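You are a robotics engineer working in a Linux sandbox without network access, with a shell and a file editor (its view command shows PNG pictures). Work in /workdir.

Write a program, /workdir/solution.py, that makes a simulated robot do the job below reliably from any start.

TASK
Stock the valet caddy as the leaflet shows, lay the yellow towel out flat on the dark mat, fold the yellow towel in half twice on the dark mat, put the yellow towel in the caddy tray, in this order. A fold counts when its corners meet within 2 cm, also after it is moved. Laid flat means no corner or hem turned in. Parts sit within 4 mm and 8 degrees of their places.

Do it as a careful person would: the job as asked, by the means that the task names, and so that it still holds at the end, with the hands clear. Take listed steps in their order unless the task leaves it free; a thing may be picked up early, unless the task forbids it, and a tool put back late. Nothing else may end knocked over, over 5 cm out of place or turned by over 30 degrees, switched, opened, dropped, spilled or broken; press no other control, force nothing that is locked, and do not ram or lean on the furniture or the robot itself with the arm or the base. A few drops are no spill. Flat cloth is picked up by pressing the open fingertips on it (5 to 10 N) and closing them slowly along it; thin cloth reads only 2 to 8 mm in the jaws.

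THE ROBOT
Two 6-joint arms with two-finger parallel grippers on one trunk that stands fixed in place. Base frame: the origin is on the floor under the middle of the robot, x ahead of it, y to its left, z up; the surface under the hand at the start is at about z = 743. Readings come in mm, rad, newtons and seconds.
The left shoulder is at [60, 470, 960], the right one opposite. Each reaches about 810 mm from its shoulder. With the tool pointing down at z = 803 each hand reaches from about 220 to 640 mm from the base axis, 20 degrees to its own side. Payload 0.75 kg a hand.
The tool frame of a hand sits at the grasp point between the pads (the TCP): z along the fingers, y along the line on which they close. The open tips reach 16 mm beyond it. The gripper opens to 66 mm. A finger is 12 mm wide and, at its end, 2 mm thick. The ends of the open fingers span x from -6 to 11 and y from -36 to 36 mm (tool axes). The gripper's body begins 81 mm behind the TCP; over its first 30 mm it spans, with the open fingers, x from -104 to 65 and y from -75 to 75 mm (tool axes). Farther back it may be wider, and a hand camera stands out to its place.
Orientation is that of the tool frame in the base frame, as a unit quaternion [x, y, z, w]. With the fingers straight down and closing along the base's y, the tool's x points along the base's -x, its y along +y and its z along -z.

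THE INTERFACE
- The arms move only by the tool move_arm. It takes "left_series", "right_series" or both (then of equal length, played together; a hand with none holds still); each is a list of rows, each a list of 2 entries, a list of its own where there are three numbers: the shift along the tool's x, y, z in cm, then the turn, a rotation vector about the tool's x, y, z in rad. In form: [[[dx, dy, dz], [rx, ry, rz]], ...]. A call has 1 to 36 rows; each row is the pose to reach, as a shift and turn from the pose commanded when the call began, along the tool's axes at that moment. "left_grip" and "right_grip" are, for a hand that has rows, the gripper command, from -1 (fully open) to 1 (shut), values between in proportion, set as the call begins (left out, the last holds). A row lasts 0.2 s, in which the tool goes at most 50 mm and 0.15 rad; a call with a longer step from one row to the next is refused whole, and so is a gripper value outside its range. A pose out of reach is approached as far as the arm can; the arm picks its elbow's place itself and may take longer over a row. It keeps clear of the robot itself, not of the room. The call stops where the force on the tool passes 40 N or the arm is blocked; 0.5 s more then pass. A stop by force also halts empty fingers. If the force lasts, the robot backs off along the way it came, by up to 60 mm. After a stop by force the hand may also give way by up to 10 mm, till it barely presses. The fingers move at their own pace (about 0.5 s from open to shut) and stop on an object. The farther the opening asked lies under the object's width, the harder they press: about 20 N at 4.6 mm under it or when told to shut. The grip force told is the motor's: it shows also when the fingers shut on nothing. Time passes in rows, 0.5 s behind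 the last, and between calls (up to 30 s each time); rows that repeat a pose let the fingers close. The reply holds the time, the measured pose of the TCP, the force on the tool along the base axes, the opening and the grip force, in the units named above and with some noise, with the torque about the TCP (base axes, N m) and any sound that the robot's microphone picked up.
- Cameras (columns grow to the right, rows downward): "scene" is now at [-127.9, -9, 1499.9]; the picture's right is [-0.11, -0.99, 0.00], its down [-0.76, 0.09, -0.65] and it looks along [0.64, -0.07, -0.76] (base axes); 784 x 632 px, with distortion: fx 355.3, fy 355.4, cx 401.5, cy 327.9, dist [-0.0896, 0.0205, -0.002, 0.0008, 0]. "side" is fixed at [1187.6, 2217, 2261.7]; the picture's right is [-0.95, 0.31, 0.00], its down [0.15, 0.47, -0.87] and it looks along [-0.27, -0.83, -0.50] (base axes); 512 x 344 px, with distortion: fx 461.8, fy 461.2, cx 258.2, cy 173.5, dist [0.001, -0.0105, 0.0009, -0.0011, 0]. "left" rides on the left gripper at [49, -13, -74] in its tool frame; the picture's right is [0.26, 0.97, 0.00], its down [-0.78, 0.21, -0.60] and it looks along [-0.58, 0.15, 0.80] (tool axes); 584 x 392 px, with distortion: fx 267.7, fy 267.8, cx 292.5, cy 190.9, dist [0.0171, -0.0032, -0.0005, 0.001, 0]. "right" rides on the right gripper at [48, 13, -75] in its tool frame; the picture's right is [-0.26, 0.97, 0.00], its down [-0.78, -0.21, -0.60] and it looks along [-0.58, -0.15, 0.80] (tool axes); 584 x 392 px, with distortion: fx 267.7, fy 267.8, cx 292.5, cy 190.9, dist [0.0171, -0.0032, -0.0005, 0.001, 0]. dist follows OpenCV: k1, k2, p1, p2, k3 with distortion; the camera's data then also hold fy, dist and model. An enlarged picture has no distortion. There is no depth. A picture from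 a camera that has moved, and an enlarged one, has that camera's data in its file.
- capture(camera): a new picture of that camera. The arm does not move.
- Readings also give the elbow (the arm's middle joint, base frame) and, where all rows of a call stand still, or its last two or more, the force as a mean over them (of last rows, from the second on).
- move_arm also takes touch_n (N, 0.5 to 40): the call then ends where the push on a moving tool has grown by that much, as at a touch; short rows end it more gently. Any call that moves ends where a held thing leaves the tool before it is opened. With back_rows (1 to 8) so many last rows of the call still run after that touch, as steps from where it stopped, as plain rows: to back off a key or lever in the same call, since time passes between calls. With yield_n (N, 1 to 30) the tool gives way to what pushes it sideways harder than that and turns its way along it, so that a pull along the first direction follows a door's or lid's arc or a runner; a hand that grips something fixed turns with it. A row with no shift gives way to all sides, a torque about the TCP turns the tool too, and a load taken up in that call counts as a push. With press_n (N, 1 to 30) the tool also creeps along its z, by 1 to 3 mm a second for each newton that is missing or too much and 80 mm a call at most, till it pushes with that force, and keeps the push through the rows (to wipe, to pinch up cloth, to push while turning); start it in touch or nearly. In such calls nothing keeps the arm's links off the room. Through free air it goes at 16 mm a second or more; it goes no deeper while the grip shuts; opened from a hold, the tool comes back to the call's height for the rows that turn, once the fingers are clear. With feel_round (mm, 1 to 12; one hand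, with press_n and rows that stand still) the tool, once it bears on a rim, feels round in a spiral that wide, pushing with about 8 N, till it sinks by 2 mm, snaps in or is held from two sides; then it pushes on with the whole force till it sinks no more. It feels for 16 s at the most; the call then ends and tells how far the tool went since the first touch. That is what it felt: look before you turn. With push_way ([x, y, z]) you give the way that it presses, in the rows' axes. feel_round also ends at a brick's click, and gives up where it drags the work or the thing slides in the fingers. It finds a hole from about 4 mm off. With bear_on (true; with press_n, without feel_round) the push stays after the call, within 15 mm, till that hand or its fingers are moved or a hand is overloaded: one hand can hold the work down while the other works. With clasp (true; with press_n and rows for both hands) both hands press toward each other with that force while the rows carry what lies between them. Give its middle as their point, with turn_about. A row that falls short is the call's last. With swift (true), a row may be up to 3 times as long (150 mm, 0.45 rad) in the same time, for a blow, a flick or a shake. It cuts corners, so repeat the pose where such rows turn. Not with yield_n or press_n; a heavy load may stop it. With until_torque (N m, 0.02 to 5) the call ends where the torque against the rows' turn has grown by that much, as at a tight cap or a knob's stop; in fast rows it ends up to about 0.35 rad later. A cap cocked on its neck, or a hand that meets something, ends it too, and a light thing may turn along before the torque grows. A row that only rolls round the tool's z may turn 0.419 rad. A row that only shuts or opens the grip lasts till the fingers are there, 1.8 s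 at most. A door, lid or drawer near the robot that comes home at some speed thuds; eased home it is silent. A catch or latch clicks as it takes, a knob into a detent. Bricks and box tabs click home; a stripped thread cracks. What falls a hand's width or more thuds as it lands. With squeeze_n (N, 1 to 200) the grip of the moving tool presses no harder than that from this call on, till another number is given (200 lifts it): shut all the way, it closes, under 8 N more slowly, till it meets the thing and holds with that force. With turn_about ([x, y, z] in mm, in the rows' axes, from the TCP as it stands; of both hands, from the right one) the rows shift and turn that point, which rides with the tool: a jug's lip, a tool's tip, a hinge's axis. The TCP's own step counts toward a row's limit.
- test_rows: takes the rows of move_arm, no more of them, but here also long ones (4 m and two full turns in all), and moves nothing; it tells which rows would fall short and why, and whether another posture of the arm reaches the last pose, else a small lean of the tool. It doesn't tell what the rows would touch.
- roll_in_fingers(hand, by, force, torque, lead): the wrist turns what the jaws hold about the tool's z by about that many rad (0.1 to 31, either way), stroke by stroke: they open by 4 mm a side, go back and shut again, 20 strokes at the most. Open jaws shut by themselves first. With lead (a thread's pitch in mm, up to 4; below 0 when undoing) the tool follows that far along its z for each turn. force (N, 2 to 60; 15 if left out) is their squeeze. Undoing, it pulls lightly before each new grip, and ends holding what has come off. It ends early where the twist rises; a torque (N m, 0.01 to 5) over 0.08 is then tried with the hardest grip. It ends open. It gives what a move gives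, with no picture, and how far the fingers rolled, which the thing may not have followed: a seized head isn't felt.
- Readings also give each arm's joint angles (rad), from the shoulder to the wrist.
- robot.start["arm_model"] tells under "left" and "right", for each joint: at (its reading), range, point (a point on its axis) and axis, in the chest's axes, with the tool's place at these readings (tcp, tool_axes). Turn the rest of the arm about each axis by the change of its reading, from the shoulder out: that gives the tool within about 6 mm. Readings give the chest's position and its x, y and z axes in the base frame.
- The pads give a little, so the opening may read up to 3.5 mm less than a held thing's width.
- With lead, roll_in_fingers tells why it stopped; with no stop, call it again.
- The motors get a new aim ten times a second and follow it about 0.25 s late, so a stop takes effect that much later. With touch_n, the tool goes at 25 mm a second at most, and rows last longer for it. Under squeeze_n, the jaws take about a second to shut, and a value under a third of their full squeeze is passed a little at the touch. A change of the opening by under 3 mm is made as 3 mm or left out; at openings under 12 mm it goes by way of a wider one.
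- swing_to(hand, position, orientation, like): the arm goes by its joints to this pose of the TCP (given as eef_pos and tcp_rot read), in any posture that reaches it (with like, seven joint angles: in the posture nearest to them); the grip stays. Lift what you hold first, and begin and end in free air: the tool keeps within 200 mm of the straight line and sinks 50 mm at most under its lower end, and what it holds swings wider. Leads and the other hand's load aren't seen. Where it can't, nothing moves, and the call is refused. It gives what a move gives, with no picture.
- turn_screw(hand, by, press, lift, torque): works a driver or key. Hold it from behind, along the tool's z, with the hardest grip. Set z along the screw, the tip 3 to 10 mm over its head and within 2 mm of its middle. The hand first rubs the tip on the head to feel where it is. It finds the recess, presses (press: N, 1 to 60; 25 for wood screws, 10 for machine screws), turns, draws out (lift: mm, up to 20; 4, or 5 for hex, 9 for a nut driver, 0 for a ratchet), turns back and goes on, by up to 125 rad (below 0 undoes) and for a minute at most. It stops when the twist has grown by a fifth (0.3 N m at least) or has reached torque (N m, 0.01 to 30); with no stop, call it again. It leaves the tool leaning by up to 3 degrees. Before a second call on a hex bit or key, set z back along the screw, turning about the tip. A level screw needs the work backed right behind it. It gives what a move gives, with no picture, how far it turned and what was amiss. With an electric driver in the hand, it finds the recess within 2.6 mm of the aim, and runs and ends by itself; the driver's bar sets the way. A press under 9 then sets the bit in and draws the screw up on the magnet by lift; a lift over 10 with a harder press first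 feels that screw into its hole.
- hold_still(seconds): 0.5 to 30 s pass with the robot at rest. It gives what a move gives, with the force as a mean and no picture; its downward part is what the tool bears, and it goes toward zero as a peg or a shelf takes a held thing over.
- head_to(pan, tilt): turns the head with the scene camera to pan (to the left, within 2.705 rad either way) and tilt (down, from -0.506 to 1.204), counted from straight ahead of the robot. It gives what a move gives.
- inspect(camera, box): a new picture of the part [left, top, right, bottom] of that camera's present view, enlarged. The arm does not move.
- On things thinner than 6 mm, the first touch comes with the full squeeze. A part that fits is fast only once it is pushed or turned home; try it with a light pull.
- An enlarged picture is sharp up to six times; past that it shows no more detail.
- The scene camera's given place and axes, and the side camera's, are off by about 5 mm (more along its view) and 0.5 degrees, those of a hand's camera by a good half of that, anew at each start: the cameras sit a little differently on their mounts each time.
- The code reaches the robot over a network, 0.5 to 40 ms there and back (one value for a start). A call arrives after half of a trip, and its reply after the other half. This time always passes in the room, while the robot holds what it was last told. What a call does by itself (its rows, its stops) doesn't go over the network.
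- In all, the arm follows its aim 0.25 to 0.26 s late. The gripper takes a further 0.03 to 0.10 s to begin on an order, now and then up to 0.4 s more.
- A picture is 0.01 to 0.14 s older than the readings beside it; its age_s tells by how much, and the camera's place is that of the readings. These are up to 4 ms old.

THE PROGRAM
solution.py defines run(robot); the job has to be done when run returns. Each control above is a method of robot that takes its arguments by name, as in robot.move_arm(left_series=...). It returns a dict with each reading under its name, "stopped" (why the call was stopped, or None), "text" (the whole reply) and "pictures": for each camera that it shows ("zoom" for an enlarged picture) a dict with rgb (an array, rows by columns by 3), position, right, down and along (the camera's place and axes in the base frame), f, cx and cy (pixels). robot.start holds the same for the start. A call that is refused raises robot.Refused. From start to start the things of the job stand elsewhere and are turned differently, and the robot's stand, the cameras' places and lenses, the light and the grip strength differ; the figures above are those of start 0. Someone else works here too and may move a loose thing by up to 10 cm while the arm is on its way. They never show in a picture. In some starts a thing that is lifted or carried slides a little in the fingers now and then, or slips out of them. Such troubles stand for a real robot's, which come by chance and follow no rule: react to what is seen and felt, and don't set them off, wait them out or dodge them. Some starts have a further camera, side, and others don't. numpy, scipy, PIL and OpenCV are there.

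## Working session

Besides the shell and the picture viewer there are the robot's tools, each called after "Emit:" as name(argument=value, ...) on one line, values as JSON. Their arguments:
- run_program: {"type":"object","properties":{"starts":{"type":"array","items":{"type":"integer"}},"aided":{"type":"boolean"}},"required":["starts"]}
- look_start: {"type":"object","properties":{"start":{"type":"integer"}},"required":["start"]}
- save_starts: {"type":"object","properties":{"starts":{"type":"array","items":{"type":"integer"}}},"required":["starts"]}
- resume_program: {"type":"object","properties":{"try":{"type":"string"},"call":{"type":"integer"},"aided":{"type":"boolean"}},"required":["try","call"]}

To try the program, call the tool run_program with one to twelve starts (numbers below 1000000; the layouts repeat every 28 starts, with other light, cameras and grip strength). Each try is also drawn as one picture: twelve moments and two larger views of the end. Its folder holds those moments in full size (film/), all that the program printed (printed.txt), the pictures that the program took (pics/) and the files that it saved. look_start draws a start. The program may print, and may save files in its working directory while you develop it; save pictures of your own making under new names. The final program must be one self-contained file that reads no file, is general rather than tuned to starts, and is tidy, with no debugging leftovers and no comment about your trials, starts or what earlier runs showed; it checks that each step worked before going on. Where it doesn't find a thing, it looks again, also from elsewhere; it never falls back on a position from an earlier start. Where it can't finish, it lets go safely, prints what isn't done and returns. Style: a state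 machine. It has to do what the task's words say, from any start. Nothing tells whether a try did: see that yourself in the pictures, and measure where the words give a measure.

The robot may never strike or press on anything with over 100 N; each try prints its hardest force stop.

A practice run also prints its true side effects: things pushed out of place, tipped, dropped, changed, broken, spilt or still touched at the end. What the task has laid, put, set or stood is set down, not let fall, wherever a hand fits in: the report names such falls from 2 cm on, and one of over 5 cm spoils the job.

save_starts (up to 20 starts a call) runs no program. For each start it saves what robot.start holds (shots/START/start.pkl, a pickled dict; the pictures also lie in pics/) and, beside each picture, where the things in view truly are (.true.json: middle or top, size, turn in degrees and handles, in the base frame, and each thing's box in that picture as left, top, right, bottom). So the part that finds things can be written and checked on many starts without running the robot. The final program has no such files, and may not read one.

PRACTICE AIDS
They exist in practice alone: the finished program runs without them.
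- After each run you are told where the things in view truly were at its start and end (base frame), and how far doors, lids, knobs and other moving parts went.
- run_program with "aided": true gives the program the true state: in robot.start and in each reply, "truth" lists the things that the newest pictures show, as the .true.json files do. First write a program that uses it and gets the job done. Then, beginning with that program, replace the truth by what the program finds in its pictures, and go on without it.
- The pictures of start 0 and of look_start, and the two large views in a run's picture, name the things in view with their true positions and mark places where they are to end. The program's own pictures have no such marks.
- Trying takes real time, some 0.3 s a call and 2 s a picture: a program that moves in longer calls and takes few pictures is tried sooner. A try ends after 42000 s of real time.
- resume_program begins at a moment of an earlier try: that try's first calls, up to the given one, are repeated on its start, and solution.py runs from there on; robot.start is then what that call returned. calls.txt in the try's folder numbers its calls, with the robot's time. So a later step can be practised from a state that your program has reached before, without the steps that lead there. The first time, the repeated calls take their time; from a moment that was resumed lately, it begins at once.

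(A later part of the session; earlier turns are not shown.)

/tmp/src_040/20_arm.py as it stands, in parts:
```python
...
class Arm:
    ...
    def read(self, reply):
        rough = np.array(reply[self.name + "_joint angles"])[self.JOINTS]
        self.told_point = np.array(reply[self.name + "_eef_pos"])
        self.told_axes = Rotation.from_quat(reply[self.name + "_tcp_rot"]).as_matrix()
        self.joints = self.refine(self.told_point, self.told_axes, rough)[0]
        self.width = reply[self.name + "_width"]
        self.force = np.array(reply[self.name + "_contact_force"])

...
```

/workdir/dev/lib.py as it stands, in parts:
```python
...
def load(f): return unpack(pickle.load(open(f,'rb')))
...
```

Emit:
run_program(starts=[1,3,4,5,7,11,12,16,18,22,25,26], aided=true)

```text
start 1: the program ran to its end; ended at 855 s after 526 calls; force stops 0; side effects: valet towel is still touched; picture: runs/044_start1/film.png
truly, at the start (base frame, mm): valet caddy middle [439.0, -522.0, 760.0], turned 40.0 degrees; glass cleaner bottle middle [367.0, 435.0, 800.0], turned 121.0 degrees; wax bottle middle [318.0, 204.0, 800.0], turned -105.0 degrees; wheel cleaner bottle middle [328.0, 309.0, 800.0], turned -101.0 degrees; touch-up paint stick middle [248.0, 214.0, 782.0], turned -25.0 degrees; lacquer stick middle [327.0, 373.0, 782.0], turned 0.0 degrees; door seal stick middle [234.0, 355.0, 782.0], turned 169.0 degrees; lock oil stick middle [272.0, 308.0, 782.0], turned 165.0 degrees; yellow towel middle [555.0, 270.0, 762.0], its own corners [[553.0, 299.0, 741.0], [642.0, 264.0, 749.0], [637.0, 253.0, 774.0], [411.0, 285.0, 743.0]], 24% lying open; dark mat top [435.0, -60.0, 743.0], turned -90.0 degrees; caddy tray top [477.0, -567.0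, 744.0], turned 40.0 degrees
truly, at the end (base frame, mm): valet caddy middle [439.0, -522.0, 760.0], turned 40.0 degrees; glass cleaner bottle middle [306.0, -468.0, 808.0], turned -20.0 degrees; wax bottle middle [358.0, -424.0, 808.0], turned -180.0 degrees; wheel cleaner bottle middle [411.0, -380.0, 808.0], turned 58.0 degrees; touch-up paint stick middle [337.0, -517.0, 790.0], turned -17.0 degrees; lacquer stick middle [377.0, -487.0, 790.0], turned -163.0 degrees; door seal stick middle [415.0, -452.0, 790.0], turned 143.0 degrees; lock oil stick middle [455.0, -420.0, 790.0], turned -107.0 degrees; yellow towel middle [410.0, -105.0, 747.0], its own corners [[247.0, -46.0, 756.0], [543.0, -61.0, 755.0], [573.0, -30.0, 746.0], [264.0, -18.0, 744.0]], 48% lying open; dark mat top [435.0, -60.0, 743.0], turned -90.0 degrees; caddy tray top [477.0, -567.0, 744.0], turned 40.0 degrees; valet leaflet middle [801.0, -222.0, 873.0], turned -86.0 degrees
FOLD_ONCE a move ended early: out of reach

start 3: the program ran to its end; ended at 213 s after 137 calls; force stops 0; side effects: none; picture: runs/044_start3/film.png
truly, at the start (base frame, mm): valet caddy middle [388.0, -419.0, 760.0], turned -96.0 degrees; glass cleaner bottle middle [223.0, 265.0, 800.0], turned 141.0 degrees; wax bottle middle [310.0, 257.0, 800.0], turned -130.0 degrees; wheel cleaner bottle middle [218.0, 481.0, 800.0], turned -55.0 degrees; touch-up paint stick middle [288.0, 331.0, 782.0], turned -143.0 degrees; lacquer stick middle [192.0, 346.0, 782.0], turned 170.0 degrees; door seal stick middle [320.0, 520.0, 782.0], turned -83.0 degrees; lock oil stick middle [383.0, 431.0, 782.0], turned 105.0 degrees; yellow towel middle [491.0, 307.0, 760.0], its own corners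 [[504.0, 342.0, 741.0], [582.0, 278.0, 774.0], [580.0, 320.0, 769.0], [343.0, 269.0, 742.0]], 28% lying open; dark mat top [385.0, -10.0, 743.0], turned -90.0 degrees; caddy tray top [329.0, -413.0, 744.0], turned -96.0 degrees
truly, at the end (base frame, mm): valet caddy middle [388.0, -419.0, 760.0], turned -96.0 degrees; glass cleaner bottle middle [521.0, -365.0, 808.0], turned -56.0 degrees; wax bottle middle [514.0, -431.0, 808.0], turned 145.0 degrees; wheel cleaner bottle middle [218.0, 481.0, 800.0], turned -55.0 degrees; touch-up paint stick middle [288.0, 331.0, 782.0], turned -143.0 degrees; lacquer stick middle [192.0, 346.0, 782.0], turned 170.0 degrees; door seal stick middle [320.0, 520.0, 782.0], turned -83.0 degrees; lock oil stick middle [383.0, 431.0, 782.0], turned 105.0 degrees; yellow towel middle [491.0, 307.0, 760.0], its own corners [[504.0, 342.0, 741.0], [582.0, 278.0, 774.0], [580.0, 320.0, 769.0], [343.0, 269.0, 742.0]], 28% lying open; dark mat top [385.0, -10.0, 743.0], turned -90.0 degrees; caddy tray top [329.0, -413.0, 744.0], turned -96.0 degrees
CRASH xes, self.home_points, joints - self.home):
                                                                    ~~~~~~~^~~~~~~~~~~
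TypeError: unsupported operand type(s) for -: 'NoneType' and 'float'

start 4: the program ran to its end; ended at 1061 s after 631 calls; force stops 0; side effects: none; picture: runs/044_start4/film.png
truly, at the start (base frame, mm): valet caddy middle [420.0, -564.0, 760.0], turned -47.0 degrees; glass cleaner bottle middle [329.0, 307.0, 800.0], turned -85.0 degrees; wax bottle middle [303.0, 135.0, 800.0], turned -50.0 degrees; wheel cleaner bottle middle [309.0, 224.0, 800.0], turned -102.0 degrees; touch-up paint stick middle [435.0, 355.0, 782.0], turned 176.0 degrees; lacquer stick middle [310.0, 398.0, 782.0], turned 10.0 degrees; door seal stick middle [240.0, 232.0, 782.0], turned -13.0 degrees; lock oil stick middle [396.0, 410.0, 782.0], turned -148.0 degrees; yellow towel middle [501.0, 238.0, 758.0], its own corners [[481.0, 268.0, 742.0], [577.0, 173.0, 762.0], [555.0, 165.0, 769.0], [373.0, 314.0, 741.0]], 31% lying open; dark mat top [435.0, -110.0, 743.0], turned -90.0 degrees; caddy tray top [377.0, -605.0, 744.0], turned -47.0 degrees
truly, at the end (base frame, mm): valet caddy middle [420.0, -564.0, 760.0], turned -47.0 degrees; glass cleaner bottle middle [466.0, -429.0, 808.0], turned 161.0 degrees; wax bottle middle [513.0, -476.0, 808.0], turned 144.0 degrees; wheel cleaner bottle middle [559.0, -528.0, 808.0], turned -156.0 degrees; touch-up paint stick middle [417.0, -461.0, 790.0], turned 102.0 degrees; lacquer stick middle [452.0, -498.0, 790.0], turned -25.0 degrees; door seal stick middle [487.0, -536.0, 790.0], turned -76.0 degrees; lock oil stick middle [522.0, -573.0, 790.0], turned -175.0 degrees; yellow towel middle [336.0, -567.0, 760.0], its own corners [[319.0, -533.0, 780.0], [358.0, -519.0, 777.0], [335.0, -530.0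, 749.0], [225.0, -511.0, 741.0]], 26% lying open; dark mat top [435.0, -110.0, 743.0], turned -90.0 degrees; caddy tray top [377.0, -605.0, 744.0], turned -47.0 degrees

start 5: the program ran to its end; ended at 504 s after 229 calls; force stops 0; side effects: none; picture: runs/044_start5/film.png
truly, at the start (base frame, mm): valet caddy middle [531.0, -583.0, 760.0], turned -31.0 degrees; glass cleaner bottle middle [467.0, 308.0, 800.0], turned -119.0 degrees; wax bottle middle [324.0, 342.0, 800.0], turned -11.0 degrees; wheel cleaner bottle middle [360.0, 181.0, 800.0], turned 109.0 degrees; touch-up paint stick middle [394.0, 265.0, 782.0], turned -8.0 degrees; lacquer stick middle [330.0, 115.0, 782.0], turned 87.0 degrees; door seal stick middle [343.0, 266.0, 782.0], turned 169.0 degrees; lock oil stick middle [389.0, 118.0, 782.0], turned 159.0 degrees; yellow towel middle [602.0, 248.0, 759.0], its own corners [[578.0, 275.0, 741.0], [691.0, 199.0, 759.0], [647.0, 211.0, 779.0], [491.0, 319.0, 748.0]], 28% lying open; dark mat top [485.0, -160.0, 743.0], turned -90.0 degrees; caddy tray top [501.0, -634.0, 744.0], turned -31.0 degrees
truly, at the end (base frame, mm): valet caddy middle [531.0, -583.0, 760.0], turned -31.0 degrees; glass cleaner bottle middle [468.0, 308.0, 800.0], turned -120.0 degrees; wax bottle middle [324.0, 342.0, 800.0], turned -11.0 degrees; wheel cleaner bottle middle [374.0, 264.0, 761.0], turned 169.0 degrees; touch-up paint stick middle [414.0, 354.0, 753.0], turned 179.0 degrees; lacquer stick middle [330.0, 115.0, 782.0], turned 87.0 degrees; door seal stick middle [339.0, 267.0, 782.0], turned 172.0 degrees; lock oil stick middle [389.0, 118.0, 782.0], turned 159.0 degrees; yellow towel middle [602.0, 248.0,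 759.0], its own corners [[578.0, 275.0, 741.0], [691.0, 199.0, 759.0], [647.0, 211.0, 779.0], [492.0, 318.0, 748.0]], 28% lying open; dark mat top [485.0, -160.0, 743.0], turned -90.0 degrees; caddy tray top [501.0, -634.0, 744.0], turned -31.0 degrees
HAND_OVER a part is not in the fingers
HAND_OVER the wheel cleaner bottle is not where it was
HAND_OVER the wheel cleaner bottle is not where it was
HAND_OVER the wheel cleaner bottle is not where it was
HAND_OVER the wheel cleaner bottle is not where it was
HAND_OVER the wheel cleaner bottle is not where it was

start 7: the program ran to its end; ended at 1080 s after 648 calls; force stops 1, the hardest at 51 N; side effects: none; picture: runs/044_start7/film.png
truly, at the start (base frame, mm): valet caddy middle [491.0, -479.0, 760.0], turned -83.0 degrees; glass cleaner bottle middle [484.0, 398.0, 800.0], turned 154.0 degrees; wax bottle middle [370.0, 147.0, 800.0], turned -99.0 degrees; wheel cleaner bottle middle [388.0, 262.0, 800.0], turned -90.0 degrees; touch-up paint stick middle [312.0, 276.0, 782.0], turned -94.0 degrees; lacquer stick middle [289.0, 210.0, 782.0], turned -128.0 degrees; door seal stick middle [415.0, 381.0, 782.0], turned 9.0 degrees; lock oil stick middle [308.0, 348.0, 782.0], turned 55.0 degrees; yellow towel middle [589.0, 223.0, 756.0], its own corners [[570.0, 248.0, 741.0], [676.0, 176.0, 758.0], [661.0, 144.0, 747.0], [441.0, 284.0, 741.0]], 34% lying open; dark mat top [485.0, -110.0, 743.0], turned -90.0 degrees; caddy tray top [432.0, -486.0, 744.0], turned -83.0 degrees
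truly, at the end (base frame, mm): valet caddy middle [491.0, -479.0, 760.0], turned -83.0 degrees; glass cleaner bottle middle [607.0, -396.0, 808.0], turned -12.0 degrees; wax bottle middle [616.0, -464.0, 808.0], turned -176.0 degrees; wheel cleaner bottle middle [624.0, -532.0, 808.0], turned -112.0 degrees; touch-up paint stick middle [549.0, -395.0, 790.0], turned 158.0 degrees; lacquer stick middle [555.0, -446.0, 790.0], turned -171.0 degrees; door seal stick middle [561.0, -497.0, 790.0], turned -125.0 degrees; lock oil stick middle [567.0, -547.0, 790.0], turned -30.0 degrees; yellow towel middle [441.0, -470.0, 759.0], its own corners [[519.0, -418.0, 749.0], [473.0, -414.0, 747.0], [501.0, -408.0, 745.0], [512.0, -401.0, 745.0]], 21% lying open; dark mat top [485.0, -110.0, 743.0], turned -90.0 degrees; caddy tray top [432.0, -486.0, 744.0], turned -83.0 degrees

start 11: the program ran to its end; ended at 887 s after 532 calls; force stops 0; side effects: none; picture: runs/044_start11/film.png
truly, at the start (base frame, mm): valet caddy middle [420.0, -424.0, 760.0], turned 2.0 degrees; glass cleaner bottle middle [310.0, 481.0, 800.0], turned 83.0 degrees; wax bottle middle [337.0, 301.0, 800.0], turned -98.0 degrees; wheel cleaner bottle middle [327.0, 362.0, 800.0], turned -5.0 degrees; touch-up paint stick middle [391.0, 547.0, 782.0], turned -110.0 degrees; lacquer stick middle [249.0, 292.0, 782.0], turned 141.0 degrees; door seal stick middle [284.0, 423.0, 782.0], turned -159.0 degrees; lock oil stick middle [241.0, 368.0, 782.0], turned 156.0 degrees; yellow towel middle [559.0, 409.0, 760.0], its own corners [[542.0, 449.0, 748.0], [644.0, 395.0, 741.0], [564.0, 388.0, 791.0], [449.0, 488.0, 741.0]], 27% lying open; dark mat top [435.0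, 40.0, 743.0], turned -90.0 degrees; caddy tray top [422.0, -483.0, 744.0], turned 2.0 degrees; valet leaflet middle [743.0, -206.0, 873.0], turned -106.0 degrees
truly, at the end (base frame, mm): valet caddy middle [420.0, -424.0, 760.0], turned 2.0 degrees; glass cleaner bottle middle [346.0, -299.0, 808.0], turned -55.0 degrees; wax bottle middle [415.0, -297.0, 808.0], turned -119.0 degrees; wheel cleaner bottle middle [484.0, -295.0, 808.0], turned 32.0 degrees; touch-up paint stick middle [341.0, -358.0, 790.0], turned 145.0 degrees; lacquer stick middle [391.0, -356.0, 790.0], turned 139.0 degrees; door seal stick middle [442.0, -356.0, 790.0], turned 48.0 degrees; lock oil stick middle [494.0, -353.0, 790.0], turned 117.0 degrees; yellow towel middle [433.0, -473.0, 756.0], its own corners [[514.0, -540.0, 765.0], [455.0, -505.0, 745.0], [480.0, -523.0, 752.0], [516.0, -551.0, 763.0]], 25% lying open; dark mat top [435.0, 40.0, 743.0], turned -90.0 degrees; caddy tray top [422.0, -483.0, 744.0], turned 2.0 degrees

start 12: the program ran to its end; ended at 572 s after 287 calls; force stops 0; side effects: none; picture: runs/044_start12/film.png
truly, at the start (base frame, mm): valet caddy middle [402.0, -473.0, 760.0], turned -39.0 degrees; glass cleaner bottle middle [254.0, 250.0, 800.0], turned -56.0 degrees; wax bottle middle [371.0, 210.0, 800.0], turned -97.0 degrees; wheel cleaner bottle middle [263.0, 426.0, 800.0], turned 154.0 degrees; touch-up paint stick middle [235.0, 361.0, 782.0], turned 161.0 degrees; lacquer stick middle [261.0, 180.0, 782.0], turned 65.0 degrees; door seal stick middle [488.0, 434.0, 782.0], turned -55.0 degrees; lock oil stick middle [323.0, 308.0, 782.0], turned 12.0 degrees; yellow towel middle [526.0, 283.0,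 758.0], its own corners [[506.0, 312.0, 742.0], [609.0, 226.0, 760.0], [596.0, 243.0, 778.0], [374.0, 334.0, 741.0]], 30% lying open; dark mat top [435.0, -60.0, 743.0], turned -90.0 degrees; caddy tray top [365.0, -519.0, 744.0], turned -39.0 degrees
truly, at the end (base frame, mm): valet caddy middle [402.0, -473.0, 760.0], turned -39.0 degrees; glass cleaner bottle middle [428.0, -330.0, 808.0], turned -131.0 degrees; wax bottle middle [522.0, -301.0, 761.0], turned -98.0 degrees; wheel cleaner bottle middle [263.0, 426.0, 800.0], turned 154.0 degrees; touch-up paint stick middle [235.0, 361.0, 782.0], turned 161.0 degrees; lacquer stick middle [261.0, 180.0, 782.0], turned 65.0 degrees; door seal stick middle [488.0, 434.0, 782.0], turned -55.0 degrees; lock oil stick middle [323.0, 308.0, 782.0], turned 12.0 degrees; yellow towel middle [526.0, 283.0, 758.0], its own corners [[506.0, 312.0, 742.0], [609.0, 226.0, 760.0], [596.0, 243.0, 778.0], [374.0, 334.0, 741.0]], 30% lying open; dark mat top [435.0, -60.0, 743.0], turned -90.0 degrees; caddy tray top [365.0, -519.0, 744.0], turned -39.0 degrees; valet leaflet middle [771.0, -256.0, 873.0], turned -99.0 degrees
SEAT_PART a part is not in the fingers
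SEAT_PART the wax bottle is not where it was
SEAT_PART the wax bottle is not where it was
SEAT_PART the wax bottle is not where it was
SEAT_PART the wax bottle is not where it was
FIND_PARTS not all parts are to be seen

start 16: the program ran to its end; ended at 1128 s after 679 calls; force stops 1, the hardest at 48 N; side effects: none; picture: runs/044_start16/film.png
truly, at the start (base frame, mm): valet caddy middle [397.0, -395.0, 760.0], turned 7.0 degrees; glass cleaner bottle middle [378.0, 518.0, 800.0], turned -16.0 degrees; wax bottle middle [248.0, 299.0, 800.0], turned -114.0 degrees; wheel cleaner bottle middle [346.0, 345.0, 800.0], turned -91.0 degrees; touch-up paint stick middle [412.0, 302.0, 782.0], turned -93.0 degrees; lacquer stick middle [311.0, 466.0, 782.0], turned -4.0 degrees; door seal stick middle [314.0, 421.0, 782.0], turned 164.0 degrees; lock oil stick middle [254.0, 441.0, 782.0], turned 134.0 degrees; yellow towel middle [534.0, 409.0, 758.0], its own corners [[505.0, 413.0, 741.0], [608.0, 319.0, 742.0], [596.0, 358.0, 744.0], [392.0, 442.0, 741.0]], 28% lying open; dark mat top [435.0, 40.0, 743.0], turned -90.0 degrees; caddy tray top [404.0, -454.0, 744.0], turned 7.0 degrees; valet leaflet middle [759.0, -71.0, 873.0], turned -93.0 degrees
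truly, at the end (base frame, mm): valet caddy middle [397.0, -395.0, 760.0], turned 7.0 degrees; glass cleaner bottle middle [315.0, -278.0, 808.0], turned -123.0 degrees; wax bottle middle [382.0, -269.0, 808.0], turned 157.0 degrees; wheel cleaner bottle middle [450.0, -262.0, 808.0], turned -36.0 degrees; touch-up paint stick middle [313.0, -336.0, 790.0], turned -107.0 degrees; lacquer stick middle [364.0, -331.0, 790.0], turned 141.0 degrees; door seal stick middle [415.0, -323.0, 790.0], turned 18.0 degrees; lock oil stick middle [464.0, -317.0, 790.0], turned 147.0 degrees; yellow towel middle [415.0, -437.0, 756.0], its own corners [[505.0, -505.0, 753.0], [436.0, -483.0, 745.0], [487.0, -501.0, 749.0], [493.0, -491.0, 764.0]], 24% lying open; dark mat top [435.0, 40.0, 743.0], turned -90.0 degrees; caddy tray top [404.0, -454.0, 744.0], turned 7.0 degrees

start 18: the program ran to its end; ended at 699 s after 381 calls; force stops 1, the hardest at 40 N; side effects: none; picture: runs/044_start18/film.png
truly, at the start (base frame, mm): valet caddy middle [405.0, -509.0, 760.0], turned 16.0 degrees; glass cleaner bottle middle [340.0, 298.0, 800.0], turned -119.0 degrees; wax bottle middle [273.0, 396.0, 800.0], turned -74.0 degrees; wheel cleaner bottle middle [346.0, 190.0, 800.0], turned -106.0 degrees; touch-up paint stick middle [239.0, 298.0, 782.0], turned -157.0 degrees; lacquer stick middle [259.0, 143.0, 782.0], turned -65.0 degrees; door seal stick middle [369.0, 368.0, 782.0], turned 120.0 degrees; lock oil stick middle [288.0, 214.0, 782.0], turned -89.0 degrees; yellow towel middle [553.0, 281.0, 758.0], its own corners [[529.0, 307.0, 741.0], [634.0, 250.0, 741.0], [574.0, 187.0, 772.0], [420.0, 381.0, 741.0]], 37% lying open; dark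 mat top [435.0, -110.0, 743.0], turned -90.0 degrees; caddy tray top [421.0, -566.0, 744.0], turned 16.0 degrees
truly, at the end (base frame, mm): valet caddy middle [404.0, -509.0, 760.0], turned 17.0 degrees; glass cleaner bottle middle [321.0, -397.0, 801.0], turned -80.0 degrees; wax bottle middle [310.0, 59.0, 764.0], turned 156.0 degrees; wheel cleaner bottle middle [433.0, -367.0, 808.0], turned 177.0 degrees; touch-up paint stick middle [239.0, 298.0, 782.0], turned -157.0 degrees; lacquer stick middle [259.0, 143.0, 782.0], turned -65.0 degrees; door seal stick middle [369.0, 368.0, 782.0], turned 120.0 degrees; lock oil stick middle [288.0, 214.0, 782.0], turned -89.0 degrees; yellow towel middle [553.0, 281.0, 758.0], its own corners [[529.0, 307.0, 741.0], [634.0, 250.0, 741.0], [574.0, 187.0, 772.0], [420.0, 381.0, 741.0]], 37% lying open; dark mat top [435.0, -110.0, 743.0], turned -90.0 degrees; caddy tray top [421.0, -566.0, 744.0], turned 17.0 degrees
SEAT_PART a part is not in the fingers
SEAT_PART the glass cleaner bottle is not where it was
SEAT_PART the glass cleaner bottle is not where it was
SEAT_PART the wax bottle does not go into its hole
HAND_OVER the wax bottle is not where it was
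HAND_OVER the wax bottle is not where it was

start 22: the program ran to its end; ended at 1136 s after 684 calls; force stops 0; side effects: valet towel is still touched; picture: runs/044_start22/film.png
truly, at the start (base frame, mm): valet caddy middle [368.0, -381.0, 760.0], turned 96.0 degrees; glass cleaner bottle middle [381.0, 509.0, 800.0], turned -90.0 degrees; wax bottle middle [316.0, 302.0, 800.0], turned -78.0 degrees; wheel cleaner bottle middle [267.0, 369.0, 800.0], turned -158.0 degrees; touch-up paint stick middle [245.0, 478.0, 782.0], turned 22.0 degrees; lacquer stick middle [320.0, 549.0, 782.0], turned 67.0 degrees; door seal stick middle [235.0, 297.0, 782.0], turned -115.0 degrees; lock oil stick middle [242.0, 551.0, 782.0], turned 16.0 degrees; yellow towel middle [487.0, 389.0, 760.0], its own corners [[457.0, 408.0, 742.0], [575.0, 330.0, 754.0], [560.0, 341.0, 775.0], [354.0, 404.0, 742.0]], 23% lying open; dark mat top [385.0, 40.0, 743.0], turned -90.0 degrees; caddy tray top [427.0, -375.0, 744.0], turned 96.0 degrees; valet leaflet middle [733.0, -43.0, 873.0], turned -95.0 degrees
truly, at the end (base frame, mm): valet caddy middle [368.0, -381.0, 760.0], turned 96.0 degrees; glass cleaner bottle middle [247.0, -461.0, 808.0], turned -171.0 degrees; wax bottle middle [241.0, -394.0, 808.0], turned -152.0 degrees; wheel cleaner bottle middle [234.0, -326.0, 808.0], turned 8.0 degrees; touch-up paint stick middle [307.0, -465.0, 790.0], turned -100.0 degrees; lacquer stick middle [302.0, -414.0, 790.0], turned -76.0 degrees; door seal stick middle [297.0, -363.0, 790.0], turned -56.0 degrees; lock oil stick middle [291.0, -313.0, 790.0], turned 9.0 degrees; yellow towel middle [399.0, -68.0, 747.0], its own corners [[563.0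, -19.0, 756.0], [542.0, -2.0, 768.0], [238.0, 11.0, 750.0], [251.0, 10.0, 744.0]], 48% lying open; dark mat top [385.0, 40.0, 743.0], turned -90.0 degrees; caddy tray top [427.0, -375.0, 744.0], turned 96.0 degrees; valet leaflet middle [733.0, -43.0, 873.0], turned -95.0 degrees
TAKE_SECOND the fingers did not catch the towel
FOLD_ONCE a move ended early: out of reach

start 25: the program ran to its end; ended at 1069 s after 665 calls; force stops 1, the hardest at 40 N; side effects: valet towel is still touched; picture: runs/044_start25/film.png
truly, at the start (base frame, mm): valet caddy middle [513.0, -365.0, 760.0], turned -12.0 degrees; glass cleaner bottle middle [269.0, 479.0, 800.0], turned -76.0 degrees; wax bottle middle [342.0, 296.0, 800.0], turned -97.0 degrees; wheel cleaner bottle middle [330.0, 376.0, 800.0], turned -14.0 degrees; touch-up paint stick middle [415.0, 500.0, 782.0], turned -47.0 degrees; lacquer stick middle [256.0, 340.0, 782.0], turned -54.0 degrees; door seal stick middle [331.0, 453.0, 782.0], turned 34.0 degrees; lock oil stick middle [273.0, 421.0, 782.0], turned -161.0 degrees; yellow towel middle [552.0, 447.0, 755.0], its own corners [[557.0, 467.0, 741.0], [617.0, 397.0, 741.0], [540.0, 395.0, 753.0], [470.0, 579.0, 741.0]], 29% lying open; dark mat top [435.0, 40.0, 743.0], turned -90.0 degrees; caddy tray top [501.0, -423.0, 744.0], turned -12.0 degrees
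truly, at the end (base frame, mm): valet caddy middle [521.0, -387.0, 760.0], turned -10.0 degrees; glass cleaner bottle middle [478.0, -250.0, 808.0], turned -144.0 degrees; wax bottle middle [544.0, -261.0, 808.0], turned 80.0 degrees; wheel cleaner bottle middle [612.0, -275.0, 808.0], turned 93.0 degrees; touch-up paint stick middle [458.0, -305.0, 790.0], turned -147.0 degrees; lacquer stick middle [509.0, -315.0, 790.0], turned 32.0 degrees; door seal stick middle [559.0, -324.0, 790.0], turned -11.0 degrees; lock oil stick middle [609.0, -333.0, 790.0], turned 161.0 degrees; yellow towel middle [361.0, 55.0, 752.0], its own corners [[487.0, 234.0, 750.0], [521.0, -68.0, 752.0], [257.0, -121.0, 747.0], [237.0, 174.0, 805.0]], 88% lying open; dark mat top [435.0, 40.0, 743.0], turned -90.0 degrees; caddy tray top [511.0, -445.0, 744.0], turned -10.0 degrees
TAKE_CORNERS the fingers did not catch the towel

start 26: the program ran to its end; ended at 894 s after 530 calls; force stops 0; side effects: none; picture: runs/044_start26/film.png
truly, at the start (base frame, mm): valet caddy middle [473.0, -358.0, 760.0], turned 165.0 degrees; glass cleaner bottle middle [329.0, 406.0, 800.0], turned 3.0 degrees; wax bottle middle [313.0, 321.0, 800.0], turned 36.0 degrees; wheel cleaner bottle middle [304.0, 541.0, 800.0], turned 96.0 degrees; touch-up paint stick middle [255.0, 408.0, 782.0], turned -81.0 degrees; lacquer stick middle [251.0, 464.0, 782.0], turned 26.0 degrees; door seal stick middle [321.0, 463.0, 782.0], turned -54.0 degrees; lock oil stick middle [413.0, 531.0, 782.0], turned 33.0 degrees; yellow towel middle [555.0, 375.0, 757.0], its own corners [[531.0, 384.0, 741.0], [648.0, 295.0, 741.0], [616.0, 340.0, 767.0], [416.0, 425.0, 742.0]], 29%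 lying open; dark mat top [435.0, 40.0, 743.0], turned -90.0 degrees; caddy tray top [489.0, -301.0, 744.0], turned 165.0 degrees
truly, at the end (base frame, mm): valet caddy middle [470.0, -365.0, 760.0], turned 165.0 degrees; glass cleaner bottle middle [504.0, -504.0, 808.0], turned 64.0 degrees; wax bottle middle [437.0, -487.0, 808.0], turned -130.0 degrees; wheel cleaner bottle middle [372.0, -470.0, 808.0], turned -92.0 degrees; touch-up paint stick middle [528.0, -450.0, 790.0], turned -7.0 degrees; lacquer stick middle [477.0, -437.0, 790.0], turned -175.0 degrees; door seal stick middle [428.0, -424.0, 790.0], turned 98.0 degrees; lock oil stick middle [379.0, -411.0, 790.0], turned -167.0 degrees; yellow towel middle [382.0, 34.0, 748.0], its own corners [[249.0, -120.0, 752.0], [228.0, 179.0, 741.0], [485.0, 134.0, 754.0], [553.0, -90.0, 744.0]], 75% lying open; dark mat top [435.0, 40.0, 743.0], turned -90.0 degrees; caddy tray top [485.0, -307.0, 744.0], turned 165.0 degrees
DOUBLE the fingers did not catch the towel
DOUBLE the fingers did not catch the towel
TAKE_CORNERS a move ended early: out of reach
TAKE_CORNERS a move ended early: out of reach
```

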